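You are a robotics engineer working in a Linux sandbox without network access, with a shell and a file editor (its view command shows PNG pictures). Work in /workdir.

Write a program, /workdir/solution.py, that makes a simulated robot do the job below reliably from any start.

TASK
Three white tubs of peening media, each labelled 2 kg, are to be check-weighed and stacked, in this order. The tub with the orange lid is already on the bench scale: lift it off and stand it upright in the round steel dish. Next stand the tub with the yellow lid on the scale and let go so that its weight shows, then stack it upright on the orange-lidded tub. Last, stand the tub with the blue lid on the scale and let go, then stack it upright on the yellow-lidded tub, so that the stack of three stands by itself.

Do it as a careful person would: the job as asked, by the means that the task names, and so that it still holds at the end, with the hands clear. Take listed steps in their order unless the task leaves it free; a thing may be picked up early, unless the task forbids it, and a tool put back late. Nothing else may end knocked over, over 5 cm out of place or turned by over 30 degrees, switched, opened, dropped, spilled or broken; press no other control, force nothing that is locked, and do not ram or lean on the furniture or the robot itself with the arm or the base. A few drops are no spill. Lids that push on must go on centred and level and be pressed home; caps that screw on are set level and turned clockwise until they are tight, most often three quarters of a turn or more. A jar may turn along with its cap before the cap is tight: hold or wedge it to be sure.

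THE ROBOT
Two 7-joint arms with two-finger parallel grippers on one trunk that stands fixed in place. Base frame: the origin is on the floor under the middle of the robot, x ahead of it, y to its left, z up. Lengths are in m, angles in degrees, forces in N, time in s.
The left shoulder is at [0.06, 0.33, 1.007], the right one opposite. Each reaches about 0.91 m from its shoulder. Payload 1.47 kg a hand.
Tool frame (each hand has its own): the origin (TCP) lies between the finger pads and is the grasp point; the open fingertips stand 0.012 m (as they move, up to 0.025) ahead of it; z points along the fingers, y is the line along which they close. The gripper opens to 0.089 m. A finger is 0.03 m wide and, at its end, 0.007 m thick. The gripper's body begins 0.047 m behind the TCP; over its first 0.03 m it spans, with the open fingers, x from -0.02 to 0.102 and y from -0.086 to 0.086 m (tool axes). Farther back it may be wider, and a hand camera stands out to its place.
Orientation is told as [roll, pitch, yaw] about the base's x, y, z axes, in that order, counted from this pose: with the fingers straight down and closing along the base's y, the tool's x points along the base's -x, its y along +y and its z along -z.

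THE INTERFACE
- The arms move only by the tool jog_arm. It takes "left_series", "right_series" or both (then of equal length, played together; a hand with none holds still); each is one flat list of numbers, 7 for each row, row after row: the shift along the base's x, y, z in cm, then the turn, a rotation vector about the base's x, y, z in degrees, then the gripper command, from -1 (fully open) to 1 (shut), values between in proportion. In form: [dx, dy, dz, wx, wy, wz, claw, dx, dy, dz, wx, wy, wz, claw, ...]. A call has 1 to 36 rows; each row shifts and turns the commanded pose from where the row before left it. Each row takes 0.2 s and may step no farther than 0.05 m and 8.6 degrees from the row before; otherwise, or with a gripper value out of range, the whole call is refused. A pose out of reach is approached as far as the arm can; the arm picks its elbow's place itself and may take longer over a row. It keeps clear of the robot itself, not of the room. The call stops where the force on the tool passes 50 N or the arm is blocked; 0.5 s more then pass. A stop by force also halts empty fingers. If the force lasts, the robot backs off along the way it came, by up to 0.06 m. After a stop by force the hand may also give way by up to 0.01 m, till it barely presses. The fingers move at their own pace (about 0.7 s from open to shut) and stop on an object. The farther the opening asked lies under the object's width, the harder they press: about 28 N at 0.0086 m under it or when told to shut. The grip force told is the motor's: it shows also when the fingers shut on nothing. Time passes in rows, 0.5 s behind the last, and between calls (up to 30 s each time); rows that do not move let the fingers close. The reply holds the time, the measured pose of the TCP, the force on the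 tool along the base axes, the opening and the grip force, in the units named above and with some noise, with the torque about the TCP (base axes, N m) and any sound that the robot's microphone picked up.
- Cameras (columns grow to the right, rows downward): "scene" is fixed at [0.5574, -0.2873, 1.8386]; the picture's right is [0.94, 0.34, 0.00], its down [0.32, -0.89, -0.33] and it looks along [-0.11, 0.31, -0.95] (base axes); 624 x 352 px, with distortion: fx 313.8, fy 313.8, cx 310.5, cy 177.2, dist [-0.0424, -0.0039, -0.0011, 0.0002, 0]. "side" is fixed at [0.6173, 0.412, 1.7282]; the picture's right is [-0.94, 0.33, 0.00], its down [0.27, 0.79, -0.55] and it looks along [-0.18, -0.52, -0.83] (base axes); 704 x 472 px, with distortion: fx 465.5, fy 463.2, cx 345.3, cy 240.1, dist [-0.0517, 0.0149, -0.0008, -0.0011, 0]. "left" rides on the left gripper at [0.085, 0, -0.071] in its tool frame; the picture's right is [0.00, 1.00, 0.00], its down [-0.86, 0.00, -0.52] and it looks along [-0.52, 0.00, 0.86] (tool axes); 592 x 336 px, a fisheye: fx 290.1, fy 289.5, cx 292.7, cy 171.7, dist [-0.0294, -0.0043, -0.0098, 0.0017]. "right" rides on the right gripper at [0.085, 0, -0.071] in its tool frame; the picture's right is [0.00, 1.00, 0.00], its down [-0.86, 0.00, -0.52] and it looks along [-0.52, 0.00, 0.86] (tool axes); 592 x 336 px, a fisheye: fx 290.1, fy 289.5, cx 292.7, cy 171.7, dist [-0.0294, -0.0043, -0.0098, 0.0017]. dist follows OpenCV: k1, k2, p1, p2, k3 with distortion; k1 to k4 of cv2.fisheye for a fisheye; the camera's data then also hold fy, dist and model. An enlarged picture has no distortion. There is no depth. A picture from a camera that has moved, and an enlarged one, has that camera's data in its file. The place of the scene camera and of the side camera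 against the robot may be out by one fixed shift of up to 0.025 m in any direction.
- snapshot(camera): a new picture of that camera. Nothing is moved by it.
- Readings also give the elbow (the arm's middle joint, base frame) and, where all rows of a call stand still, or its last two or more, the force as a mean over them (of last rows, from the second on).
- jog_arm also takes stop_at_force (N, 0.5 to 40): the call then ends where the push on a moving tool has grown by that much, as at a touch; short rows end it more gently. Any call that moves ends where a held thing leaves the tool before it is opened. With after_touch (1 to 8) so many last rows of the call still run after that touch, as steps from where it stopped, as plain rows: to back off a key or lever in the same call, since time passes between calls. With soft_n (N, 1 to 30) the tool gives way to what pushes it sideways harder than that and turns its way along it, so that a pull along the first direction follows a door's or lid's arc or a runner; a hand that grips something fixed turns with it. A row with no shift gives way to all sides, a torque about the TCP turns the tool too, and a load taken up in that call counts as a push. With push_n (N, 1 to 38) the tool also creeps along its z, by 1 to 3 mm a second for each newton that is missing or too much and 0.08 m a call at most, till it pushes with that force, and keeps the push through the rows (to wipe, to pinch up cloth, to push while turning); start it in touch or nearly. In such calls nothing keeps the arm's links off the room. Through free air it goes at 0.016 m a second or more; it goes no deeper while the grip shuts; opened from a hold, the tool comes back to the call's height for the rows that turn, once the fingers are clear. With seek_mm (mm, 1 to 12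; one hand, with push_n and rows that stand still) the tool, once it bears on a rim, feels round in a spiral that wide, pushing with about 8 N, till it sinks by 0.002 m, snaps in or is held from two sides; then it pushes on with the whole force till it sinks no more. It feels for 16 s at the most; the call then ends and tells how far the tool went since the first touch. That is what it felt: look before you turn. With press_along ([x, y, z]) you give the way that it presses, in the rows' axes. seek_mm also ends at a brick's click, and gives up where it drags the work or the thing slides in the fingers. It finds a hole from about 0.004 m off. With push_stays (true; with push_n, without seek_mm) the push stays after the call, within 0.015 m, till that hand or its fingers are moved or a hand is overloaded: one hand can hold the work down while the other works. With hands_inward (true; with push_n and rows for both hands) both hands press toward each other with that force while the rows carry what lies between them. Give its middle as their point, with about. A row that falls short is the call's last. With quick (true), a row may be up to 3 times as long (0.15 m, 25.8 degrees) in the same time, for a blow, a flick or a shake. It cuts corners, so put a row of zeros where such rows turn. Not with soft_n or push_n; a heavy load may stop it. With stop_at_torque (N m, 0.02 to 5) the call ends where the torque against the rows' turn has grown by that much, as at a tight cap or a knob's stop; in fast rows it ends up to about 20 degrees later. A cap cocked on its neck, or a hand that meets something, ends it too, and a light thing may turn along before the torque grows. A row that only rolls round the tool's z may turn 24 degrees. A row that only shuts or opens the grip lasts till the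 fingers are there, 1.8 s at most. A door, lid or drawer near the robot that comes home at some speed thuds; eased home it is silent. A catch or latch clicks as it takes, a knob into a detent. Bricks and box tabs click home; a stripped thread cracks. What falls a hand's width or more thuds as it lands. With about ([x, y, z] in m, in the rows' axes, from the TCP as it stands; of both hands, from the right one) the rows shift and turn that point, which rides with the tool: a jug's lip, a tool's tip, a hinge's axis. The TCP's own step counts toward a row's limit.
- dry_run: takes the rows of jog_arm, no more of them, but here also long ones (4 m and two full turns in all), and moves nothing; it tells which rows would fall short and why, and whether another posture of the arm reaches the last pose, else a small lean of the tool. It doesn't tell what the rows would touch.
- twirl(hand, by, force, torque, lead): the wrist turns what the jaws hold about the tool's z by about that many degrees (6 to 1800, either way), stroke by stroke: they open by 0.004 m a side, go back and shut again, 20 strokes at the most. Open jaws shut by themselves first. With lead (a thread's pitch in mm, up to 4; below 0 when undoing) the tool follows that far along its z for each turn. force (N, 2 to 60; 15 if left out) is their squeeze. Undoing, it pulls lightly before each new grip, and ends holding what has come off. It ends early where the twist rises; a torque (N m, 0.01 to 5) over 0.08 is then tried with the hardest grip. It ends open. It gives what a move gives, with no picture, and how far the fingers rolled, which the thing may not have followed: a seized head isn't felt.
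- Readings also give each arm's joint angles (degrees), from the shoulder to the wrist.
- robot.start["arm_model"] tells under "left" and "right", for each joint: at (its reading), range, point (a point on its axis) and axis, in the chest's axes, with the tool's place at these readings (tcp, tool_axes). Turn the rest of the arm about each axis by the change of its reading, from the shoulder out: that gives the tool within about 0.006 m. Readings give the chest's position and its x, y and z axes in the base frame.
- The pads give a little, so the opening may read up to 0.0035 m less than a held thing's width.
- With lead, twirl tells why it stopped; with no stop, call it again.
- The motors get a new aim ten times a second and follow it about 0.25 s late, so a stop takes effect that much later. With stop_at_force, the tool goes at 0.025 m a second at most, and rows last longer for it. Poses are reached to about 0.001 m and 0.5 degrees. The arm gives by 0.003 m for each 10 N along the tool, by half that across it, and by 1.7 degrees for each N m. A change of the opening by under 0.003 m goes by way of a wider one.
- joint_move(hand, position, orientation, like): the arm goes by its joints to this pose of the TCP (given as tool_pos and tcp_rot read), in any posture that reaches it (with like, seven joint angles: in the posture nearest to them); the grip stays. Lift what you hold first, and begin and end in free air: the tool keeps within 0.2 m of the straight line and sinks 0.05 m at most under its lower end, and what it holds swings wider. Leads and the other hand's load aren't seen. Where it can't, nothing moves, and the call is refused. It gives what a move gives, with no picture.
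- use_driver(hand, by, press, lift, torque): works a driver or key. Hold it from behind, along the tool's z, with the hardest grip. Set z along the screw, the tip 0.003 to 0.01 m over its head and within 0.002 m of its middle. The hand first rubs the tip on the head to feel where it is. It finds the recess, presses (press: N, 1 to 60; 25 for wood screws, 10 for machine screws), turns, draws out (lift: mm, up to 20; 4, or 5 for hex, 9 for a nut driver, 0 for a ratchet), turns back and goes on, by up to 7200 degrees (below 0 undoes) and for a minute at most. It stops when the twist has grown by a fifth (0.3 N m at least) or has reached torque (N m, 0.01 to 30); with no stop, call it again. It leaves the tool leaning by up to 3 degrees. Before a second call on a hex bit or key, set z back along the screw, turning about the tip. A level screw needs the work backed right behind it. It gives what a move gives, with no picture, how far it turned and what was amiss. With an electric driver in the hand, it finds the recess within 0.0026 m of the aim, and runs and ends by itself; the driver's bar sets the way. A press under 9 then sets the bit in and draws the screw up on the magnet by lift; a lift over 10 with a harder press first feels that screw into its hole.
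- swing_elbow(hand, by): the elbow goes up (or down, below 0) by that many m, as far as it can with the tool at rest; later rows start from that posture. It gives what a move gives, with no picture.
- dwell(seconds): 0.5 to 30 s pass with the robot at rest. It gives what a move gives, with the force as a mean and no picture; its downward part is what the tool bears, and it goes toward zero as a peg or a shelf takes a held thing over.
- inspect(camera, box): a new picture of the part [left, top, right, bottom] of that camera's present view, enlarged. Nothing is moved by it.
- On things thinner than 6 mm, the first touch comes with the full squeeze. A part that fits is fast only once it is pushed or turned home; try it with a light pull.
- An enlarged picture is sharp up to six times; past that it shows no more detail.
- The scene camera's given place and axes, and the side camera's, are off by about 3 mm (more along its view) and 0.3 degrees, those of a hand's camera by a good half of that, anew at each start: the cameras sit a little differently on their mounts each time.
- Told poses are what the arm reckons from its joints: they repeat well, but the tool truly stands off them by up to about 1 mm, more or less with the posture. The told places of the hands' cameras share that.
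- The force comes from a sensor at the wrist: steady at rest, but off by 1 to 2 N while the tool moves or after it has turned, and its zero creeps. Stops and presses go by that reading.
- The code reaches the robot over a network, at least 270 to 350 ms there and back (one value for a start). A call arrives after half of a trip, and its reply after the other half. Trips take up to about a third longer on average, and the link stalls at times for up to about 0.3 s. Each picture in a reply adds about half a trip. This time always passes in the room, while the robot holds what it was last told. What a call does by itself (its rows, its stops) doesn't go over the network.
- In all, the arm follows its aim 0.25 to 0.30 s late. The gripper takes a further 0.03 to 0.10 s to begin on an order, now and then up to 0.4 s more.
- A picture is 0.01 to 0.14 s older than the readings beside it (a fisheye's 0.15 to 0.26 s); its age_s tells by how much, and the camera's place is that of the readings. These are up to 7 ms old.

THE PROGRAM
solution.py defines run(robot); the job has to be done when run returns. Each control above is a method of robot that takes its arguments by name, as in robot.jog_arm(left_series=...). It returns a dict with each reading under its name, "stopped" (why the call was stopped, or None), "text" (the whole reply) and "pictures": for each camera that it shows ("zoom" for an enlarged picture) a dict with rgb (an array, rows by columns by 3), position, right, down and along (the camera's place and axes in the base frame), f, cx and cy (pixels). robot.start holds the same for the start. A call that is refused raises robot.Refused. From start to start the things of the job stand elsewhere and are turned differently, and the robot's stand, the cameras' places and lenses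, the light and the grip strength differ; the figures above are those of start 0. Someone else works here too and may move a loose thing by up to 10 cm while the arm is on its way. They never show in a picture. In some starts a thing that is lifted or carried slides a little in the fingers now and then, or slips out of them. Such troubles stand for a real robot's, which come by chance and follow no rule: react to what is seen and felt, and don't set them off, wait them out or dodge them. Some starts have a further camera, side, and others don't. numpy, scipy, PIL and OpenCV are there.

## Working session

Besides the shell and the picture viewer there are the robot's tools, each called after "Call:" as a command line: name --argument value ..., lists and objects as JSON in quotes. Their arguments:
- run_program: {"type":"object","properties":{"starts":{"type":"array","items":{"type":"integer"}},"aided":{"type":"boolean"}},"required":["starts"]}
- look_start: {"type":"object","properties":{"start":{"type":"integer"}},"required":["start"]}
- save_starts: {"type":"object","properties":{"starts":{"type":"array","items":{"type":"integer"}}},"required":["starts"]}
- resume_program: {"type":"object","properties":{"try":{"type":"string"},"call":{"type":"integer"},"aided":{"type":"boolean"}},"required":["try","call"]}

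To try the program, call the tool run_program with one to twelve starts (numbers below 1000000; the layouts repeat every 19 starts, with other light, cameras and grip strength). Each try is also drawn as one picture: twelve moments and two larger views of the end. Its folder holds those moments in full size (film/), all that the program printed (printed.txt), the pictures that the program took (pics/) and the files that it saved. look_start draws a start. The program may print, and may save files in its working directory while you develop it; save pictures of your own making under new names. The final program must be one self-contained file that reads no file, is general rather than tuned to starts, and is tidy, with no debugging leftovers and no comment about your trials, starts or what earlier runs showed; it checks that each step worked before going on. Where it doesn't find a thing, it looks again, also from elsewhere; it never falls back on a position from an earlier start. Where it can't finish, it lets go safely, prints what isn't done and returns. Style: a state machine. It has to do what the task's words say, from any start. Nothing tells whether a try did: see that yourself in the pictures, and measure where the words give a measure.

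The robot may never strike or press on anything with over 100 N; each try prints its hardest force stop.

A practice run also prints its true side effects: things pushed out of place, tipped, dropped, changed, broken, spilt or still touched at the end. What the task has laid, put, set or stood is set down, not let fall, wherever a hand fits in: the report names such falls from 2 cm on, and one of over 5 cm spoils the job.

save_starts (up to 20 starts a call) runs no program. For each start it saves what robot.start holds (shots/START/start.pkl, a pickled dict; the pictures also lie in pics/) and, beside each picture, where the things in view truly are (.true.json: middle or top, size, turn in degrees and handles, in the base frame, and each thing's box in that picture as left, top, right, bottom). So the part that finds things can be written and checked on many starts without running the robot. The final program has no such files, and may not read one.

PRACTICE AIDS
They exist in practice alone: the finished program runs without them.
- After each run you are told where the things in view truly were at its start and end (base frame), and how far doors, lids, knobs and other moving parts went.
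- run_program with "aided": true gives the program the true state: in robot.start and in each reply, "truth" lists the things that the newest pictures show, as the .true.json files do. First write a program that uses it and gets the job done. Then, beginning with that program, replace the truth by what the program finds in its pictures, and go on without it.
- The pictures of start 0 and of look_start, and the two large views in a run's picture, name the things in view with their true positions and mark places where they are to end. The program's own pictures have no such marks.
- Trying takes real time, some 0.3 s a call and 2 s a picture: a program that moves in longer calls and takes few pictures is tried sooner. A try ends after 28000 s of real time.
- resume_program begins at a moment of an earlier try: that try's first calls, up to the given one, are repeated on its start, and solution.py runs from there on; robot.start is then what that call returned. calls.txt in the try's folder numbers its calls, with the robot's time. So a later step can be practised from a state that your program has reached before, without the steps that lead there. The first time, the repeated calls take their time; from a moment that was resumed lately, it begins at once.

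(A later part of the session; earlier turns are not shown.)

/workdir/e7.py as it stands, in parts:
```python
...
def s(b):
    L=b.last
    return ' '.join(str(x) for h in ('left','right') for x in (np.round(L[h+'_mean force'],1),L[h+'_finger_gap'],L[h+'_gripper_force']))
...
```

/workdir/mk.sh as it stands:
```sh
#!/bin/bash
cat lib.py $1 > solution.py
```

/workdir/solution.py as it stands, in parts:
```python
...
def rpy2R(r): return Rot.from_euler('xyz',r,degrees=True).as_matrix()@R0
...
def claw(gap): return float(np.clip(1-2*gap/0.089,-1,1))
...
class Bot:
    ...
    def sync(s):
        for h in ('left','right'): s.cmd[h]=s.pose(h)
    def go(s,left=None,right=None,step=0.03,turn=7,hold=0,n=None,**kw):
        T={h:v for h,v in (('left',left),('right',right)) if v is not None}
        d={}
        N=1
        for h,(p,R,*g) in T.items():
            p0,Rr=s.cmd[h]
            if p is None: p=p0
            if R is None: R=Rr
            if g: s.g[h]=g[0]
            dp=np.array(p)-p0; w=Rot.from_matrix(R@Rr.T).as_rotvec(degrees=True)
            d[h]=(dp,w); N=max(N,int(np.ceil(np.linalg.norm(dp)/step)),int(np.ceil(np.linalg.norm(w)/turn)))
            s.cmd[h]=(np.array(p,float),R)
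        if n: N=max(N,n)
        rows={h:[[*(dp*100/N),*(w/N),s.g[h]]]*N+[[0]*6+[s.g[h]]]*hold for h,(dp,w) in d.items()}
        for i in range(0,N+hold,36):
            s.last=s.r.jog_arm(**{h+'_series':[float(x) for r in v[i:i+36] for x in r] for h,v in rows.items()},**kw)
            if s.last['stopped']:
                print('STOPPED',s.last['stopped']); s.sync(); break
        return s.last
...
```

Call:
run_program --starts '[7,12]' --aided true

```text
start 7: the program ran to its end; ended at 176 s after 93 calls; force stops 0; side effects: none; picture: runs/010_start7/film.png
truly, at the start (base frame, m): coarse steel shot tub middle [0.53, -0.12, 0.928], turned -90.0 degrees; steel parts dish middle [0.55, 0.06, 0.871], turned -90.0 degrees; fine steel shot tub middle [0.55, 0.2, 0.91], turned -90.0 degrees; bench scale middle [0.53, -0.12, 0.859], turned -90.0 degrees; ceramic bead tub middle [0.54, -0.28, 0.91], turned -90.0 degrees; bench scale tare button middle [0.444, -0.175, 0.869], slid to -0.0 (shut 0.0, open 0.002)
truly, at the end (base frame, m): coarse steel shot tub middle [0.532, -0.123, 0.928], turned -90.0 degrees; steel parts dish middle [0.55, 0.06, 0.871], turned -90.0 degrees; fine steel shot tub middle [0.55, 0.2, 0.91], turned -90.0 degrees; bench scale middle [0.53, -0.12, 0.859], turned -90.0 degrees; ceramic bead tub middle [0.54, -0.28, 0.91], turned -90.0 degrees; bench scale tare button middle [0.444, -0.175, 0.869], slid to -0.0 (shut 0.0, open 0.002); finished parts tray middle [0.713, 0.01, 0.861], turned -90.0 degrees; matt gear middle [0.738, 0.042, 0.859], turned -59.0 degrees; matt gear middle [0.74, 0.102, 0.859], turned -90.0 degrees; test disc middle [0.753, -0.436, 0.856], turned -105.0 degrees; bearing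 ring middle [0.688, 0.237, 0.86], turned -72.0 degrees; test disc middle [0.717, -0.485, 0.856], turned -93.0 degrees; bright gear middle [0.742, 0.212, 0.859], turned -21.0 degrees; test disc tray middle [0.735, -0.51, 0.859], turned -90.0 degrees
truly, parts that move: bench scale tare button slides from 0 (shut) to 2 (open) mm: -0 at the start, -0 to -0 on the way, -0 at the end
(90, 55, -90, 50, 0.003, 0, 0.011) [0, 3, 9, 13] [-0.   3.  -2.8] 0.0792 23.5 [ -0.6  -1.5 -18.5] 0.0796 23.4
(90, 55, -90, 50, 0.007, 0, 0.011) [0, 4, 10, 14] [-0.7  3.2 -5.7] 0.078 23.9 [  0.1  -1.3 -15.2] 0.0785 24.4
(90, 55, -90, 50, 0.012, 0, 0.008) [0, 4, 11, 15] [  0.8   1.4 -10.5] 0.0768 23.7 [ -1.6   0.2 -10.6] 0.0756 22.5
(90, 55, -90, 50, 0.012, 0.003, 0.008) [0, 0, 4, 8] [ 0.1  5.  -7.7] 0.0768 24.0 [ -0.8  -3.8 -13.3] 0.0756 23.7
(90, 55, -90, 50, 0.012, 0, 0.013) [1, 5, 9, 13] [  0.9   3.  -10.5] 0.0764 24.2 [ -1.5  -1.2 -10.8] 0.0756 23.3
(105, 62, -90, 38, 0.008, 0, 0.011) [0, 0, 3, 9] [-1.8  3.9 -3.9] 0.0772 23.4 [  0.9  -1.9 -17. ] 0.0775 24.2
(105, 52, -90, 48, 0.008, 0, 0.011) [1, 5, 9, 13] [  2.    1.1 -12.2] 0.078 23.9 [-2.8  0.8 -8.9] 0.078 23.5
(120, 62, -90, 38, 0.0135, 0, 0.011) [0, 0, 3, 9] [-4.3  3.9 -5.8] 0.072 19.2 [  3.5  -2.  -15.4] 0.0736 21.6
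(120, 52, -90, 48, 0.0135, 0, 0.011) [0, 4, 9, 14] [ 0.1  2.2 -7.7] 0.0751 23.6 [ -1.4  -0.5 -13.7] 0.0748 23.5

start 12: the program ran to its end; ended at 182 s after 93 calls; force stops 0; side effects: none; picture: runs/010_start12/film.png
truly, at the start (base frame, m): coarse steel shot tub middle [0.53, -0.12, 0.928], turned -90.0 degrees; steel parts dish middle [0.55, 0.06, 0.871], turned -90.0 degrees; fine steel shot tub middle [0.55, 0.2, 0.91], turned -90.0 degrees; bench scale middle [0.53, -0.12, 0.859], turned -90.0 degrees; ceramic bead tub middle [0.54, -0.28, 0.91], turned -90.0 degrees; bench scale tare button middle [0.444, -0.175, 0.869], slid to -0.0 (shut 0.0, open 0.002)
truly, at the end (base frame, m): coarse steel shot tub middle [0.532, -0.132, 0.928], turned -98.0 degrees; steel parts dish middle [0.55, 0.06, 0.871], turned -90.0 degrees; fine steel shot tub middle [0.55, 0.2, 0.91], turned -90.0 degrees; bench scale middle [0.53, -0.12, 0.859], turned -90.0 degrees; ceramic bead tub middle [0.54, -0.28, 0.91], turned -90.0 degrees; bench scale tare button middle [0.444, -0.175, 0.869], slid to -0.0 (shut 0.0, open 0.002); finished parts tray middle [0.713, 0.01, 0.861], turned -90.0 degrees; matt gear middle [0.738, 0.042, 0.859], turned -59.0 degrees; matt gear middle [0.74, 0.102, 0.859], turned -90.0 degrees; test disc middle [0.753, -0.436, 0.856], turned -105.0 degrees; test disc middle [0.717, -0.485, 0.856], turned -93.0 degrees; bearing ring middle [0.688, 0.237, 0.86], turned -72.0 degrees; bright gear middle [0.742, 0.212, 0.859], turned -21.0 degrees; test disc tray middle [0.735, -0.51, 0.859], turned -90.0 degrees; test disc middle [0.753, -0.534, 0.856], turned -81.0 degrees
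truly, parts that move: bench scale tare button slides from 0 (shut) to 2 (open) mm: -0 at the start, -0 to -0 on the way, -0 at the end
(90, 55, -90, 50, 0.003, 0, 0.011) [0, 0, 3, 8] [-1.7  2.7 -7.8] 0.0788 22.8 [  1.4  -3.  -13. ] 0.0797 22.7
(90, 55, -90, 50, 0.007, 0, 0.011) [0, 3, 9, 14] [-1.2  2.6 -4.8] 0.078 22.6 [  1.2  -2.4 -15.6] 0.0784 22.9
(90, 55, -90, 50, 0.012, 0, 0.008) [0, 5, 10, 14] [  0.1   3.3 -10.9] 0.0748 20.4 [  0.  -3. -10.] 0.0769 22.9
(90, 55, -90, 50, 0.012, 0.003, 0.008) [0, 0, 3, 7] [-1.7  4.7 -7.9] 0.0756 21.5 [  1.4  -4.7 -12.5] 0.0769 22.6
(90, 55, -90, 50, 0.012, 0, 0.013) [0, 1, 5, 9] [ -1.7   2.4 -10.5] 0.0752 22.5 [  2.1  -2.4 -10. ] 0.0756 22.6
(105, 62, -90, 38, 0.008, 0, 0.011) [0, 0, 2, 8] [-2.5  4.1 -5. ] 0.0756 22.9 [  2.6  -4.  -16. ] 0.078 22.4
(105, 52, -90, 48, 0.008, 0, 0.011) [0, 4, 9, 15] [-0.4  0.3 -8.8] 0.0776 22.5 [  0.5  -0.4 -12.2] 0.0784 22.5
(120, 62, -90, 38, 0.0135, 0, 0.011) [0, 0, 2, 5] [-4.4  2.9 -7.2] 0.0715 22.1 [  4.4  -2.7 -13.8] 0.0743 22.8
(120, 52, -90, 48, 0.0135, 0, 0.011) [0, 4, 11, 14] [-2.9  1.  -8.2] 0.0743 21.0 [  2.5  -1.  -12.6] 0.0752 23.3
```

```bash
cd /workdir; cat > e8.py <<'E'
def run(robot):
    b=Bot(robot)
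    c=np.array([0.54,-0.28,0.97])
    b.go(right=(c+[0,0,0.15],rpy2R([0,0,0]),claw(0.078)))
    # x side of the pads toward the tub: hand shut
    b.go(right=(c+[0,0,0.06],None,1),hold=4)
    for r in (0.02,0.0385,0.040,0.0415,0.043,0.0445,0.046,0.0475,0.049):
        b.go(right=(c+[-r-0.015,0,0.035],None),hold=2)
        x=b.go(right=(c+[-r-0.015,0,-0.022],None),step=0.002,stop_at_force=2.5)
        print(r,round(x['right_tool_pos'][0]+0.015-0.54,4),'tcp above top',round(x['right_tool_pos'][2]-0.97,4),x['right_contact_force'])
        b.sync(); b.go(right=(b.cmd['right'][0]*[1,1,0]+[0,0,1.005],None))
    for g in (0.075,0.07):
        b.go(right=(c+[0,0.02,0.035],None,claw(g)),hold=4)
        x=b.go(right=(c+[0,0.02,0],None),step=0.001,stop_at_force=2.5)
        print(g,'tcp above top',round(x['right_tool_pos'][2]-0.97,4),x['right_contact_force'])
        b.sync(); b.go(right=(b.cmd['right'][0]*[1,1,0]+[0,0,1.005],None))
E
./mk.sh e8.py; sed -i "s/print('STOPPED',s.last\['stopped'\]); //" solution.py
```

```text
(no output)
```

Call:
run_program --starts '[7]' --aided true

```text
start 7: the program ran to its end; ended at 88 s after 35 calls; force stops 0; side effects: none; picture: runs/011_start7/film.png
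truly, at the start (base frame, m): coarse steel shot tub middle [0.53, -0.12, 0.928], turned -90.0 degrees; steel parts dish middle [0.55, 0.06, 0.871], turned -90.0 degrees; fine steel shot tub middle [0.55, 0.2, 0.91], turned -90.0 degrees; bench scale middle [0.53, -0.12, 0.859], turned -90.0 degrees; ceramic bead tub middle [0.54, -0.28, 0.91], turned -90.0 degrees; bench scale tare button middle [0.444, -0.175, 0.869], slid to -0.0 (shut 0.0, open 0.002)
truly, at the end (base frame, m): coarse steel shot tub middle [0.53, -0.12, 0.928], turned -90.0 degrees; steel parts dish middle [0.55, 0.06, 0.871], turned -90.0 degrees; fine steel shot tub middle [0.55, 0.2, 0.91], turned -90.0 degrees; bench scale middle [0.53, -0.12, 0.859], turned -90.0 degrees; ceramic bead tub middle [0.54, -0.28, 0.91], turned -90.0 degrees; bench scale tare button middle [0.444, -0.175, 0.869], slid to -0.0 (shut 0.0, open 0.002); test disc middle [0.753, -0.436, 0.856], turned -105.0 degrees; test disc middle [0.717, -0.485, 0.856], turned -93.0 degrees; test disc tray middle [0.735, -0.51, 0.859], turned -90.0 degrees; finished parts tray middle [0.713, 0.01, 0.861], turned -90.0 degrees; test disc middle [0.753, -0.534, 0.856], turned -81.0 degrees; matt gear middle [0.738, 0.042, 0.859], turned -59.0 degrees; test disc middle [0.717, -0.583, 0.856], turned -69.0 degrees; matt gear middle [0.74, 0.102, 0.859], turned -90.0 degrees; start button middle [0.933, -0.445, 0.925], slid to -0.0 (shut 0.0, open 0.004)
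truly, parts that move: bench scale tare button slides from 0 (shut) to 2 (open) mm: -0 at the start, -0 to -0 on the way, -0 at the end; start button slides from 0 (shut) to 4 (open) mm: -0 at the start, -0 to -0 on the way, -0 at the end
0.02 -0.02 tcp above top 0.0245 [-0.2, -0.5, 0.5]
0.0385 -0.0385 tcp above top 0.0244 [-0.2, 0.2, 0.3]
0.04 -0.0398 tcp above top 0.0243 [-0.1, 0.3, 0.7]
0.0415 -0.0417 tcp above top -0.0015 [-0.4, 0.7, -0.1]
0.043 -0.0432 tcp above top -0.0037 [-0.4, -0.4, 0.0]
0.0445 -0.0441 tcp above top -0.0053 [0.0, -0.1, 0.7]
0.046 -0.0467 tcp above top -0.0091 [0.6, -0.2, 0.0]
0.0475 -0.0475 tcp above top -0.0101 [0.3, 0.5, 0.3]
0.049 -0.0484 tcp above top -0.0232 [-0.2, -0.1, -0.2]
0.075 tcp above top 0.0172 [-0.5, 0.4, 1.0]
0.07 tcp above top 0.0187 [0.4, -0.2, 0.2]
```

```bash
cd /workdir; mkdir -p src; cat > src/a_head.py <<'E'
"""Check-weigh three 2 kg tubs and stack them in the steel dish.

A tub is heavier than one hand's payload and its body is wider than the gripper opens, so both
hands pinch its lid side by side and share the weight.  The program is a state machine (see Job).
Lengths are in m, angles in degrees and forces in N; places are in the base frame.
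"""
from dataclasses import dataclass, replace
from itertools import product

import cv2
import numpy as np
from scipy.optimize import least_squares
from scipy.spatial.transform import Rotation

HANDS = ("left", "right")
UP = np.array([0.0, 0.0, 1.0])
FINGERS_DOWN = np.diag([-1.0, 1.0, -1.0])
OPEN, SHUT = -1.0, 1.0

TUB_HEIGHT = 0.120
TUB_RADIUS = 0.048
TUB_WEIGHT = 20.3
LID_RADIUS = 0.041
LID_BAND = 0.022
DISH_RADIUS = 0.074
DISH_HEIGHT = 0.042
DISH_FLOOR = 0.014
SCALE_HEIGHT = 0.018
PAYLOAD = 14.4


def unit(azimuth):
    a = np.radians(azimuth)
    return np.array([np.cos(a), np.sin(a), 0.0])


def apart(a, b):
    """Horizontal distance between two places."""
    return float(np.hypot(a[0] - b[0], a[1] - b[1]))


def at_height(place, z):
    return np.array([place[0], place[1], z])
E
cat > src/c_plan.py <<'E'


# ---------------------------------------------------------------------------------------------
# Planning: how the two hands stand about a lid, and which ways are free and in reach
# ---------------------------------------------------------------------------------------------

PAD_CORNER = np.array([0.015, 0.0, 0.016])  # the pads' leading corner, in the tool frame
PAD_BACK = 0.011                            # it bears this far short of the lid's diameter
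PAD_DEPTH = 0.007                           # and this far under the lid's top


def box_points(x, y, z):
    axes = [np.linspace(lo, hi, int(np.ceil((hi - lo) / 0.012)) + 1) for lo, hi in (x, y, z)]
    return np.array([p for p in product(*axes)
                     if any(v in (a[0], a[-1]) for v, a in zip(p, axes))])


def hand_outline():
    """Points on the outside of an open hand, in the tool frame."""
    parts = [box_points((-0.056, -0.03), (-0.017, 0.017), (-0.116, -0.077)),
             box_points((0.07, 0.108), (-0.014, 0.014), (-0.098, -0.063))]
    for side in (-1, 1):
        parts.append(box_points((-0.015, 0.015), sorted((side * 0.044, side * 0.058)), (-0.035, 0.012)))
        parts.append(box_points((-0.008, 0.008), sorted((side * 0.055, side * 0.087)), (-0.075, -0.03)))
    for back in np.arange(0.047, 0.151, 0.0128):
        half = np.interp(back, (0.047, 0.15), (0.023, 0.038))
        parts.append(box_points((-half, half), (-0.052, 0.052), (-back, -back)))
    for back in np.arange(0.16, 0.30, 0.015):
        parts.append([0.045 * unit(a) - back * UP for a in range(0, 360, 20)])
    return np.vstack(parts)


HAND_OUTLINE = hand_outline()


@dataclass(frozen=True)
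class Stance:
    """Both hands about one point, the middle of a lid's top.

    Each hand lies toward its azimuth from that point, tilted from the vertical, with its camera
    on top and its fingers closing level.  spread draws the hands apart from where they grip.
    """
    centre: np.ndarray
    azimuth: np.ndarray
    tilt: np.ndarray
    spread: float = 0.0

    def pose(self, i):
        out, tilt = unit(self.azimuth[i]), np.radians(self.tilt[i])
        z = -out * np.sin(tilt) - UP * np.cos(tilt)
        x = UP * np.sin(tilt) - out * np.cos(tilt)
        axes = np.column_stack([x, np.cross(z, x), z])
        corner = self.centre + (PAD_BACK + self.spread) * out - PAD_DEPTH * UP
        return corner - axes @ PAD_CORNER, axes

    def moved(self, centre, turn=0.0):
        return replace(self, centre=np.array(centre, float), azimuth=self.azimuth + turn)

    def raised(self, by, spread=None):
        return replace(self, centre=self.centre + by * UP, spread=self.spread if spread is None else spread)

    def toward(self, other, share):
        return Stance(*(a + (b - a) * share for a, b in zip(vars(self).values(), vars(other).values())))


@dataclass(frozen=True)
class Column:
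    """An upright round obstacle."""
    top: np.ndarray
    radius: float

    def distance(self, points):
        out = np.hypot(*(points[:, :2] - self.top[:2]).T) - self.radius
        over = points[:, 2] - self.top[2]
        return float(np.min(np.where((out > 0) & (over > 0), np.hypot(out, over), np.maximum(out, over))))


class Planner:
    """Rates stances by their room to spare: distance to the obstacles and reach left in the arms."""

    AZIMUTHS = (np.arange(45, 151, 5), -np.arange(45, 151, 5))
    TILTS = np.arange(30, 56, 5)
    MOST_SKEW = 20   # how far the hands may be from facing each other before their fingers meet
    LEAST_FAN = 90   # the least sum of the tilts that keeps the two cameras apart
    AMPLE = 0.03

    def __init__(self, start):
        self.arms = []
        for hand in HANDS:
            model = start["arm_model"][hand]
            point, tcp = np.array(model["point"]), np.array(model["tcp"])
            along = np.array(model["tool_axes"][2])
            behind = (tcp - point[5]) @ along
            self.arms.append(dict(
                shoulder=np.array(start["chest position"]) + point[1],
                length=np.linalg.norm(point[3] - point[1]) + np.linalg.norm(point[5] - point[3]),
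                behind=behind, offset=np.linalg.norm(tcp - point[5] - behind * along)))

    def hand_room(self, stance, i, obstacles):
        tcp, axes = stance.pose(i)
        arm, along = self.arms[i], axes[:, 2]
        knuckle = tcp - arm["behind"] * along
        inward = arm["shoulder"] - knuckle
        inward -= (inward @ along) * along
        wrist = knuckle + arm["offset"] * inward / np.linalg.norm(inward)
        room = arm["length"] - 0.012 - np.linalg.norm(wrist - arm["shoulder"])
        points = tcp + HAND_OUTLINE @ axes.T
        for obstacle in obstacles:
            room = min(room, obstacle.distance(points), obstacle.distance(wrist[None]) - 0.05)
        return room

    def room(self, stances, obstacles):
        """The least room on the way through these stances."""
        least = np.inf
        for a, b in zip(stances, stances[1:]):
            steps = 2 + int(np.linalg.norm(b.centre - a.centre) / 0.03 + np.abs(b.azimuth - a.azimuth).max() / 10)
            for share in np.linspace(0, 1, steps):
                least = min(least, *(self.hand_room(a.toward(b, share), i, obstacles) for i in (0, 1)))
        return least

    def table(self, i, centres, obstacles, spread=0.0):
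        """One hand's least room over these centres, for each azimuth and tilt."""
        return {(a, t): min(self.hand_room(Stance(c, (a, a), (t, t), spread), i, obstacles) for c in centres)
                for a, t in product(self.AZIMUTHS[i], self.TILTS)}

    def pairs(self):
        for al, ar, tl, tr in product(*self.AZIMUTHS, self.TILTS, self.TILTS):
            skew = abs(al - ar - 180)
            if skew <= self.MOST_SKEW and self.LEAST_FAN <= tl + tr:
                cost = (1e-4 * skew + 2e-4 * abs(tl - tr) + 4e-4 * (max(tl - 50, 0) + max(tr - 50, 0))
                        + 2e-5 * abs(al + ar))
                yield (al, tl), (ar, tr), cost

    @staticmethod
    def lift_height(source, goal, obstacles):
        """The height of the lid at which the tub's foot clears everything between two places."""
        height = max(source[2], goal[2]) + 0.015
        for obstacle in obstacles:
            line = np.linspace(source, goal, 40)
            if np.hypot(*(line[:, :2] - obstacle.top[:2]).T).min() < obstacle.radius + TUB_RADIUS + 0.012:
                height = max(height, obstacle.top[2] + TUB_HEIGHT + 0.02)
        return height

    def carry(self, source, goal, obstacles):
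        """The best way to take a lid from source to goal: stances at the pick, above it, above the
        goal and at the goal, and its room to spare."""
        height = self.lift_height(source, goal, obstacles)
        ends = [[self.table(i, (end, at_height(end, height)), obstacles) for i in (0, 1)] for end in (source, goal)]
        options = []
        for (left, right, cost), turn in product(self.pairs(), range(-45, 46, 5)):
            rooms = (ends[0][0][left], ends[0][1][right],
                     ends[1][0].get((left[0] + turn, left[1]), -1), ends[1][1].get((right[0] + turn, right[1]), -1))
            options.append((min(self.AMPLE, *rooms) - cost - 1e-4 * abs(turn), min(rooms), left, right, turn))
        options.sort(key=lambda option: -option[0])
        best = None
        for _, promised, left, right, turn in options[:40]:
            pick = Stance(np.array(source), np.array([left[0], right[0]], float), np.array([left[1], right[1]], float))
            way = [pick, pick.moved(at_height(source, height)), pick.moved(at_height(goal, height), turn),
                   pick.moved(goal, turn)]
            room = self.room(way, obstacles)
            if best is None or room > best[1]:
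                best = way, room
            if room >= min(promised, self.AMPLE) - 0.004:
                break
        return best
E
cat > t3.py <<'E'
import pickle,time
exec(open('src/a_head.py').read()+open('src/c_plan.py').read())
st=pickle.load(open('shots/0/start.pkl','rb')); P=Planner(st); print(P.arms, len(HAND_OUTLINE))
for x,y in ((.53,-.12),(.53,-.07),(.63,-.12),(.63,-.07)):
    S=np.array([x,y,.988]); B=np.array([x+.01,y-.16,.97]); Y=np.array([x+.02,y+.32,.97]); D=np.array([x+.02,y+.18,.984])
    T=lambda p:Column(p,TUB_RADIUS); dish=Column(at_height(D,.892),0.075)
    legs=[(S,D,[T(B),T(Y),dish]),(Y,S,[T(B),T(D),dish]),(S,D+.12*UP,[T(B),T(D),dish]),(B,S,[T(D+.12*UP),dish]),(S,D+.24*UP,[T(D+.12*UP),dish])]
    for a,b,o in legs:
        t=time.time(); w,r=P.carry(a,b,o); print(x,y,w[0].azimuth,w[0].tilt,w[2].azimuth,round(w[1].centre[2],3),round(r,4),round(time.time()-t,2))
E
python3 t3.py
```

```text
[{'shoulder': array([0.06  , 0.3301, 1.0071]), 'length': np.float64(0.6488454306366054), 'behind': np.float64(0.2467821000000001), 'offset': np.float64(0.07594338540774322)}, {'shoulder': array([ 0.06  , -0.3299,  1.0071]), 'length': np.float64(0.6487870875382064), 'behind': np.float64(0.24676116), 'offset': np.float64(0.07603297519076235)}] 1132
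0.53 -0.12 [  65. -120.] [40. 50.] [  65. -120.] 1.032 0.0264 0.46
0.53 -0.12 [ 95. -85.] [55. 35.] [110. -70.] 1.124 0.0145 0.39
0.53 -0.12 [125. -55.] [45. 45.] [115. -65.] 1.124 0.0319 0.6
0.53 -0.12 [150. -45.] [45. 45.] [150. -45.] 1.003 0.0309 0.51
0.53 -0.12 [125. -75.] [35. 55.] [125. -75.] 1.244 0.015 0.44
0.53 -0.07 [  65. -120.] [40. 50.] [  65. -120.] 1.032 0.0264 0.44
0.53 -0.07 [  80. -100.] [55. 35.] [  55. -125.] 1.124 0.0145 0.37
0.53 -0.07 [125. -55.] [45. 45.] [110. -70.] 1.124 0.0323 0.36
0.53 -0.07 [150. -45.] [45. 45.] [150. -45.] 1.003 0.0309 0.26
0.53 -0.07 [125. -75.] [35. 55.] [125. -75.] 1.244 0.0146 0.25
0.63 -0.12 [ 90. -90.] [45. 45.] [ 90. -90.] 1.032 0.0226 0.3
0.63 -0.12 [  80. -105.] [50. 40.] [  80. -105.] 1.124 0.0038 0.31
0.63 -0.12 [110. -90.] [45. 45.] [110. -90.] 1.124 0.0266 0.3
0.63 -0.12 [130. -70.] [45. 45.] [135. -65.] 1.003 0.0105 0.25
0.63 -0.12 [115. -85.] [50. 50.] [105. -95.] 1.244 -0.0058 0.26
0.63 -0.07 [ 90. -90.] [45. 45.] [ 90. -90.] 1.032 0.0226 0.3
0.63 -0.07 [  80. -120.] [50. 40.] [  80. -120.] 1.124 -0.0012 0.3
0.63 -0.07 [110. -90.] [45. 45.] [105. -95.] 1.124 0.0266 0.29
0.63 -0.07 [130. -70.] [45. 45.] [135. -65.] 1.003 0.0105 0.24
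0.63 -0.07 [115. -85.] [50. 50.] [ 100. -100.] 1.244 -0.0058 0.24
```

```bash
cd /workdir; cat > t4.py <<'E'
import pickle,time
exec(open('src/a_head.py').read()+open('src/c_plan.py').read())
st=pickle.load(open('shots/0/start.pkl','rb')); P=Planner(st)
Planner.TILTS=np.arange(30,66,5); Planner.AZIMUTHS=(np.arange(60,141,10),-np.arange(60,141,10))
x,y=.63,-.07
S=np.array([x,y,.988]); B=np.array([x+.01,y-.16,.97]); Y=np.array([x+.02,y+.32,.97]); D=np.array([x+.02,y+.18,.984])
T=lambda p:Column(p,TUB_RADIUS)
def sh(name,c,o):
    print(name)
    tb=[P.table(i,c,o) for i in (0,1)]
    for t in P.TILTS: print(t,' | '.join(' '.join('%4d'%min(99,tb[i][a,t]*1000) for a in P.AZIMUTHS[i]) for i in (0,1)))
print('  ',' | '.join(' '.join('%4d'%a for a in P.AZIMUTHS[i]) for i in (0,1)))
sh('Y pick',[Y],[T(D)]); sh('Y up',[at_height(Y,1.124)],[])
sh('S pick',[S],[T(D+.12*UP)]); sh('S up',[at_height(S,1.244)],[]); sh('D top',[at_height(D,1.24)],[])
E
python3 t4.py
```

```text
     60   70   80   90  100  110  120  130  140 |  -60  -70  -80  -90 -100 -110 -120 -130 -140
Y pick
30    9   34   60   88   99   96   86   76   66 | -109  -82  -57  -35  -16   -1    9    9    7
35    0   28   58   89   99   96   87   76   66 | -105  -75  -47  -22    0   10    8    4    3
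40   -7   23   56   90   99   97   87   76   66 | -102  -69  -38  -10    4    4    2    1    0
45  -14   18   54   91   99   97   87   77   66 |  -99  -63  -29   -5   -5   -5   -3   -2   -4
50  -21   14   52   91   99   97   87   77   67 |  -96  -58  -22  -15  -15  -15   -6   -3   -9
55  -27    9   49   91   99   97   88   77   67 |  -94  -53  -25  -25  -25  -16  -10   -8  -13
60  -33    5   47   91   99   98   88   77   67 |  -92  -49  -34  -33  -34  -17  -17  -12  -13
65  -39    1   45   91   99   98   88   78   67 |  -91  -47  -39  -39  -39  -21  -21  -13  -17
Y up
30  -53  -29   -3   22   48   73   97   99   99 | -158 -132 -107  -85  -67  -52  -42  -36  -36
35  -57  -30   -2   27   56   84   99   99   99 | -152 -122  -95  -70  -49  -32  -21  -15  -14
40  -62  -32    0   31   64   95   99   99   99 | -145 -113  -82  -55  -32  -13   -1    5    5
45  -65  -32    1   36   72   99   99   99   99 | -139 -104  -70  -41  -16    3   17   24   24
50  -67  -33    3   41   79   99   99   99   99 | -133  -95  -59  -28   -1   19   33   41   41
55  -69  -32    6   46   87   99   99   99   99 | -127  -87  -49  -15   12   34   48   56   56
60  -70  -31    9   51   94   99   99   99   99 | -122  -79  -40   -5   24   46   61   68   69
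65  -70  -30   12   56   99   99   99   99   99 | -116  -72  -31    4   34   57   71   78   79
S pick
30  -17   -6   -6   -6   -6   -6    7   17   20 |   18   45   73   99   99   99   99   99   99
35  -17  -17  -15  -17  -17  -16    7   13   18 |   15   46   77   99   99   99   99   99   99
40  -25  -29  -26  -25  -30  -19    7   10   17 |   12   46   80   99   99   99   99   99   99
45  -27  -37  -39  -39  -39  -19    7    7   16 |   10   46   84   99   99   99   99   99   99
50  -27  -43  -43  -42  -45  -19    6    5   15 |    7   46   86   99   99   99   99   99   99
55  -27  -45  -41  -43  -44  -19    3    3   15 |    5   46   89   99   99   99   99   99   99
60  -27  -46  -42  -45  -46  -19    0    2   15 |    3   46   91   99   99   99   99   99   99
65  -27  -45  -41  -45  -46  -19    0    1   15 |    1   46   92   99   99   99   99   99   99
S up
30 -131 -106  -81  -58  -38  -20   -7    2    7 | -103  -79  -54  -30   -7   12   29   43   53
35 -126  -97  -69  -43  -20    0   14   25   31 | -101  -73  -45  -18    7   30   49   65   76
40 -120  -88  -57  -29   -3   18   36   48   54 |  -98  -67  -36   -6   22   47   69   87   99
45 -113  -79  -45  -14   13   37   56   69   76 |  -94  -60  -26    6   37   65   89   99   99
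50 -107  -69  -33    0   30   56   76   90   97 |  -89  -53  -17   18   51   82   99   99   99
55 -100  -60  -22   13   46   73   95   99   99 |  -84  -46   -7   30   66   98   99   99   99
60  -92  -51  -10   27   61   90   99   99   99 |  -78  -38    2   42   79   99   99   99   99
65  -85  -42    0   39   75   99   99   99   99 |  -72  -30   11   53   93   99   99   99   99
D top
30 -113  -89  -64  -39  -16    4   23   38   50 | -156 -131 -106  -83  -63  -46  -33  -24  -20
35 -112  -84  -56  -29   -2   21   42   60   73 | -150 -122  -94  -68  -45  -26  -11   -1    3
40 -110  -79  -48  -18   11   38   61   81   95 | -144 -112  -81  -53  -27   -6   10   21   26
45 -107  -74  -40   -7   24   54   80   99   99 | -138 -103  -69  -38  -10   12   30   42   48
50 -104  -68  -32    3   38   70   98   99   99 | -131  -93  -57  -24    5   30   50   63   68
55 -100  -62  -23   14   51   85   99   99   99 | -124  -84  -46  -10   21   48   68   81   88
60  -95  -55  -14   25   64   99   99   99   99 | -116  -75  -34    2   36   64   85   99   99
65  -90  -48   -5   36   77   99   99   99   99 | -109  -66  -24   15   49   78   99   99   99
```

```bash
cd /workdir; cat > src/c_plan.py <<'E'


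# ---------------------------------------------------------------------------------------------
# Planning: how the two hands stand about a lid, and which ways are free and in reach
# ---------------------------------------------------------------------------------------------

PAD_CORNER = np.array([0.015, 0.0, 0.016])  # the pads' leading corner, in the tool frame
PAD_BACK = 0.011                            # it bears this far short of the lid's diameter
PAD_DEPTH = 0.007                           # and this far under the lid's top
HOVER_RISE, HOVER_SPREAD = 0.04, 0.02       # where the hands wait over a lid


def box_points(x, y, z):
    axes = [np.linspace(lo, hi, int(np.ceil((hi - lo) / 0.018)) + 1) for lo, hi in (x, y, z)]
    return np.array([p for p in product(*axes) if any(v in (a[0], a[-1]) for v, a in zip(p, axes))])


def hand_outline():
    """Points on the outside of an open hand and its wrist, in the tool frame."""
    parts = [box_points((-0.056, -0.03), (-0.016, 0.016), (-0.116, -0.077))]
    for side in (-1, 1):
        parts.append(box_points((-0.015, 0.015), sorted((side * 0.044, side * 0.055)), (-0.035, 0.012)))
        parts.append(box_points((-0.012, 0.012), sorted((side * 0.05, side * 0.068)), (-0.045, -0.022)))
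        parts.append(box_points((-0.007, 0.007), sorted((side * 0.07, side * 0.087)), (-0.075, -0.045)))
    for back in np.linspace(0.047, 0.15, 7):
        half = np.interp(back, (0.047, 0.15), (0.023, 0.038))
        parts.append([(x, y, -back) for x in (-half, half) for y in np.linspace(-0.045, 0.045, 7)])
        parts.append([(x, y, -back) for x in (-0.018, 0, 0.018) for y in (-0.053, 0.053)])
    for back in np.arange(0.165, 0.30, 0.02):
        parts.append([0.043 * unit(a) - back * UP for a in range(0, 360, 30)])
    return np.vstack(parts)


def hand_pose(azimuth, tilt, spread):
    """The TCP, counted from the middle of a lid's top, and the tool's axes."""
    out, tilt = unit(azimuth), np.radians(tilt)
    z = -out * np.sin(tilt) - UP * np.cos(tilt)
    x = UP * np.sin(tilt) - out * np.cos(tilt)
    axes = np.column_stack([x, np.cross(z, x), z])
    return (PAD_BACK + spread) * out - PAD_DEPTH * UP - axes @ PAD_CORNER, axes


@dataclass(frozen=True)
class Stance:
    """Both hands about one point, the middle of a lid's top.

    Each hand lies toward its azimuth from that point, tilted from the vertical, with its camera
    on top and its fingers closing level.  spread draws the hands apart from where they grip.
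    """
    centre: np.ndarray
    azimuth: np.ndarray
    tilt: np.ndarray
    spread: float = 0.0

    def pose(self, i):
        tcp, axes = hand_pose(self.azimuth[i], self.tilt[i], self.spread)
        return self.centre + tcp, axes

    def at(self, centre):
        return replace(self, centre=np.array(centre, float))

    def shifted(self, by):
        return self.at(self.centre + by)

    def hover(self):
        return replace(self, centre=self.centre + HOVER_RISE * UP, spread=HOVER_SPREAD)

    def toward(self, other, share):
        return Stance(*(a + (b - a) * share for a, b in zip(vars(self).values(), vars(other).values())))

    def distance(self, other):
        """About how far the hands travel from here to there."""
        turn = max(np.abs(other.azimuth - self.azimuth).max(), np.abs(other.tilt - self.tilt).max())
        return np.linalg.norm(other.centre - self.centre) + abs(other.spread - self.spread) + 0.003 * turn


@dataclass(frozen=True)
class Column:
    """An upright round obstacle."""
    top: np.ndarray
    radius: float

    def distance(self, points):
        out = np.hypot(points[..., 0] - self.top[0], points[..., 1] - self.top[1]) - self.radius
        over = points[..., 2] - self.top[2]
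        return np.where((out > 0) & (over > 0), np.hypot(out, over), np.maximum(out, over))


def tub_columns(lid):
    return [Column(lid, LID_RADIUS), Column(lid - 0.028 * UP, TUB_RADIUS)]


class Planner:
    """Rates stances by their room to spare: distance to the obstacles and reach left in the arms."""

    HEADINGS = np.arange(45, 151, 5)   # the left hand's azimuths; the right hand's are their negatives
    TILTS = np.arange(30, 56, 5)
    MOST_SKEW = 20                     # further from facing each other, the hands' fingers would meet
    LEAST_FAN = 90                     # with a smaller sum of tilts, their cameras would
    AMPLE = 0.03

    def __init__(self, start):
        self.outline = hand_outline()
        self.arms = []
        for hand in HANDS:
            model = start["arm_model"][hand]
            point, tcp = np.array(model["point"]), np.array(model["tcp"])
            along = np.array(model["tool_axes"][2])
            behind = (tcp - point[5]) @ along
            self.arms.append(dict(
                shoulder=np.array(start["chest position"]) + point[1],
                length=np.linalg.norm(point[3] - point[1]) + np.linalg.norm(point[5] - point[3]) - 0.008,
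                behind=behind, offset=np.linalg.norm(tcp - point[5] - behind * along)))
        self.grid = []
        for sign in (1, -1):
            poses = [hand_pose(sign * a, t, 0.0) for a, t in product(self.HEADINGS, self.TILTS)]
            outward = np.repeat([unit(sign * a) for a in self.HEADINGS], len(self.TILTS), axis=0)
            self.grid.append((np.array([p[0] for p in poses]), np.array([p[1] for p in poses]), outward))

    def hand_room(self, i, tcp, axes, obstacles):
        """The room of hand i at each of these poses."""
        arm, along = self.arms[i], axes[:, :, 2]
        knuckle = tcp - arm["behind"] * along
        inward = arm["shoulder"] - knuckle
        inward -= np.sum(inward * along, axis=1, keepdims=True) * along
        wrist = knuckle + arm["offset"] * inward / np.linalg.norm(inward, axis=1, keepdims=True)
        room = arm["length"] - np.linalg.norm(wrist - arm["shoulder"], axis=1)
        points = tcp[:, None] + self.outline @ axes.transpose(0, 2, 1)
        for obstacle in obstacles:
            room = np.minimum.reduce([room, obstacle.distance(points).min(axis=1), obstacle.distance(wrist) - 0.05])
        return room

    def room(self, way, obstacles):
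        """The least room on the way through these stances."""
        stances = [a.toward(b, share) for a, b in zip(way, way[1:])
                   for share in np.linspace(0, 1, 2 + int(a.distance(b) / 0.015))]
        return min(self.hand_room(i, *map(np.array, zip(*(s.pose(i) for s in stances))), obstacles).min()
                   for i in (0, 1))

    def strain(self, room):
        return (np.maximum(self.AMPLE - room, 0) / 0.01) ** 3

    def grips(self):
        """Each way to hold a lid: the skew between the hands in heading steps, their tilts' indices, a cost."""
        steps = self.MOST_SKEW // 5
        for skew, (l, left), (r, right) in product(range(-steps, steps + 1), *[list(enumerate(self.TILTS))] * 2):
            if left + right >= self.LEAST_FAN:
                yield skew, l, r, 0.1 * skew ** 2 + 0.008 * (left - right) ** 2 + (max(left, right) > 50)

    def stance(self, centre, heading, grip, spread=0.0):
        left = self.HEADINGS[heading]
        return Stance(np.array(centre, float), np.array([left, left - 180.0 - 5 * grip[0]]),
                      self.TILTS[list(grip[1:3])].astype(float), spread)

    def strains(self, centre, spread, grips, obstacles):
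        """The strain of each grip at each heading, at one place."""
        rooms = [self.hand_room(i, centre + tcp + spread * outward, axes, obstacles).reshape(len(self.HEADINGS), -1)
                 for i, (tcp, axes, outward) in enumerate(self.grid)]
        skew, left, right = np.array([grip[:3] for grip in grips]).T[:, :, None]
        heading = np.arange(len(self.HEADINGS))[None]
        facing = (180 - 2 * self.HEADINGS[0]) // 5 - heading + skew
        known = (facing >= 0) & (facing < len(self.HEADINGS))
        room = np.minimum(rooms[0][heading, left], rooms[1][np.where(known, facing, 0), right])
        return self.strain(np.where(known, room, -1.0))

    def view(self, centre, spread, obstacles):
        """The easiest stance about a point, for looking."""
        grips = list(self.grips())
        cost = self.strains(centre, spread, grips, obstacles) + np.array([grip[3] for grip in grips])[:, None]
        grip, heading = np.unravel_index(np.argmin(cost + 1e-3 * (self.HEADINGS - 95) ** 2), cost.shape)
        return self.stance(centre, heading, grips[grip], spread)

    @staticmethod
    def routes(source, goal, obstacles, bench):
        """Lines for the lid to follow from source to goal: straight, or bowed toward the robot."""
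        def height(a, b):
            line = np.linspace(a, b, 40)[:, :2]
            under = [o.top[2] for o in obstacles
                     if np.hypot(*(line - o.top[:2]).T).min() < o.radius + TUB_RADIUS + 0.01]
            return max([bench + SCALE_HEIGHT] + under) + TUB_HEIGHT + 0.018

        fronts = [(source[0], goal[0]), (source[0] - 0.04, goal[0]), (source[0] - 0.04, goal[0] - 0.04)]
        for o in obstacles:
            if (o.top[1] - source[1]) * (o.top[1] - goal[1]) < 0 and apart(o.top, goal) > 0.05:
                front = o.top[0] - o.radius - TUB_RADIUS - 0.012
                fronts.append((min(source[0], front), min(goal[0], front)))
        for first, second in fronts:
            corners = [source, np.array([first, *source[1:]]), np.array([second, *goal[1:]]), goal]
            legs = [height(a, b) for a, b in zip(corners, corners[1:])]
            heights = [max(legs[0], source[2] + 0.012), max(legs[:2]), max(legs[1:]), max(legs[2], goal[2] + 0.015)]
            corners = [source] + [at_height(c, z) for c, z in zip(corners, heights)] + [goal]
            line = [source]
            for a, b in zip(corners, corners[1:]):
                line += list(np.linspace(a, b, 1 + int(np.ceil(np.linalg.norm(b - a) / 0.07)))[1:])
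            yield line

    def carry(self, source, goal, obstacles, bench):
        """The best stances in which to take a lid from source to goal, and their least room."""
        grips = list(self.grips())
        turning = 0.03 * (np.arange(len(self.HEADINGS))[None] - np.arange(len(self.HEADINGS))[:, None]) ** 2
        turning += 0.1 * (turning > 0)
        hovers = [self.strains(end + HOVER_RISE * UP, HOVER_SPREAD, grips, obstacles) for end in (source, goal)]
        best = None
        for line in self.routes(source, goal, obstacles, bench):
            cost = hovers[0] + np.array([grip[3] for grip in grips])[:, None]
            came_from = []
            for k, centre in enumerate(line):
                straight = k in (0, 1, len(line) - 1)
                options = cost[:, None, :] + (np.where(turning > 0, np.inf, 0) if straight else turning)
                came_from.append(options.argmin(axis=2))
                cost = options.min(axis=2) + self.strains(centre, 0.0, grips, obstacles)
            cost = cost + hovers[1]
            grip, heading = np.unravel_index(np.argmin(cost), cost.shape)
            effort = cost[grip, heading] + sum(np.linalg.norm(b - a) * (5 + 200 * (a[2] - bench - TUB_HEIGHT))
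                                               for a, b in zip(line, line[1:]))
            way = []
            for centre, earlier in zip(line[::-1], came_from[::-1]):
                way.insert(0, self.stance(centre, heading, grips[grip]))
                heading = earlier[grip, heading]
            if best is None or effort < best[0]:
                best = effort, way
        way = best[1]
        return way, self.room([way[0].hover(), *way, way[-1].hover()], obstacles)

    def transit(self, here, there, obstacles):
        """A way for the empty hands from one stance to another, and its least room."""
        ways = []
        for rise, back in product((0.0, 0.04, 0.08, 0.14), (0.0, 0.05, 0.1, 0.16)):
            height = max(here.centre[2], there.centre[2]) + rise
            first, second = (s.at(at_height(s.centre, height) - [back, 0, 0]) for s in (here, there))
            ways += [[here, first, second, there], [here, first, first.at(second.centre), second, there]]
        ways = [[here, there]] + ways
        rooms = [self.room(way, obstacles) for way in ways]
        costs = [self.strain(room) + 3 * sum(a.distance(b) for a, b in zip(way, way[1:]))
                 for way, room in zip(ways, rooms)]
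        best = int(np.argmin(costs))
        return ways[best], rooms[best]
E
cat > t3.py <<'E'
import pickle,time
exec(open('src/a_head.py').read()+open('src/c_plan.py').read())
st=pickle.load(open('shots/0/start.pkl','rb')); P=Planner(st); print(len(P.outline))
for x,y in ((.53,-.12),(.63,-.12),(.63,-.07)):
    S=np.array([x,y,.988]); B=np.array([x+.01,y-.16,.97]); Y=np.array([x+.02,y+.32,.97]); D=np.array([x+.02,y+.18,.984])
    T=tub_columns; dish=[Column(at_height(D,.892),0.075)]; S2=S+[0,-0.015,0]
    legs=[(S,D,T(B)+T(Y)+dish),(Y,S,T(B)+T(D)+dish),(S,D+.12*UP,T(B)+T(D)+dish),(B,S2,T(D+.12*UP)+dish),(S2,D+.24*UP,T(D+.12*UP)+dish)]
    for a,b,o in legs:
        t=time.time(); w,r=P.carry(a,b,o,0.85); print(x,y,w[0].azimuth,w[0].tilt,[int(s.azimuth[0]) for s in w],'x',round(min(s.centre[0] for s in w),3),'z',round(max(s.centre[2] for s in w),3),round(r,4),round(time.time()-t,2))
E
python3 t3.py
```

```text
382
0.53 -0.12 [  60. -120.] [45. 45.] [60, 60, 60, 60, 60, 60, 60] x 0.53 z 1.03 0.0252 0.51
0.53 -0.12 [115. -70.] [55. 35.] [115, 115, 115, 115, 115, 115, 115, 115, 115, 115, 115, 115] x 0.415 z 1.006 0.0145 1.57
0.53 -0.12 [105. -75.] [45. 45.] [105, 105, 105, 105, 105, 105, 105, 105] x 0.53 z 1.122 0.0266 0.57
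0.53 -0.12 [135. -50.] [45. 45.] [135, 135, 135, 135, 140, 140] x 0.53 z 1.006 0.0272 0.32
0.53 -0.12 [140. -45.] [50. 50.] [140, 140, 140, 130, 120, 110, 100, 100, 100, 100] x 0.53 z 1.242 0.0272 0.47
0.63 -0.12 [  80. -100.] [45. 45.] [80, 80, 80, 80, 80, 80, 80] x 0.63 z 1.03 0.0226 0.5
0.63 -0.12 [  80. -105.] [55. 35.] [80, 80, 80, 80, 80, 80, 90, 90, 90, 100, 110, 110] x 0.515 z 1.006 0.0145 1.56
0.63 -0.12 [105. -80.] [45. 45.] [105, 105, 95, 95, 95, 95, 95, 95] x 0.63 z 1.122 0.0266 0.56
0.63 -0.12 [125. -75.] [50. 40.] [125, 125, 125, 125, 135, 135] x 0.63 z 1.006 0.0156 0.33
0.63 -0.12 [135. -65.] [55. 50.] [135, 135, 120, 110, 100, 100, 95, 95, 95, 95] x 0.63 z 1.242 0.0115 0.49
0.63 -0.07 [  75. -105.] [45. 45.] [75, 75, 75, 75, 75, 75, 75] x 0.63 z 1.03 0.0226 0.5
0.63 -0.07 [  80. -115.] [55. 35.] [80, 80, 80, 80, 80, 80, 90, 90, 90, 100, 110, 110] x 0.515 z 1.006 0.0131 1.51
0.63 -0.07 [105. -75.] [45. 45.] [105, 105, 95, 85, 85, 85, 85, 85] x 0.63 z 1.122 0.0266 0.55
0.63 -0.07 [125. -75.] [45. 45.] [125, 125, 125, 125, 135, 135] x 0.63 z 1.006 0.0145 0.33
0.63 -0.07 [135. -65.] [55. 55.] [135, 135, 120, 110, 100, 95, 95, 95, 95, 95] x 0.63 z 1.242 0.0131 0.48
```

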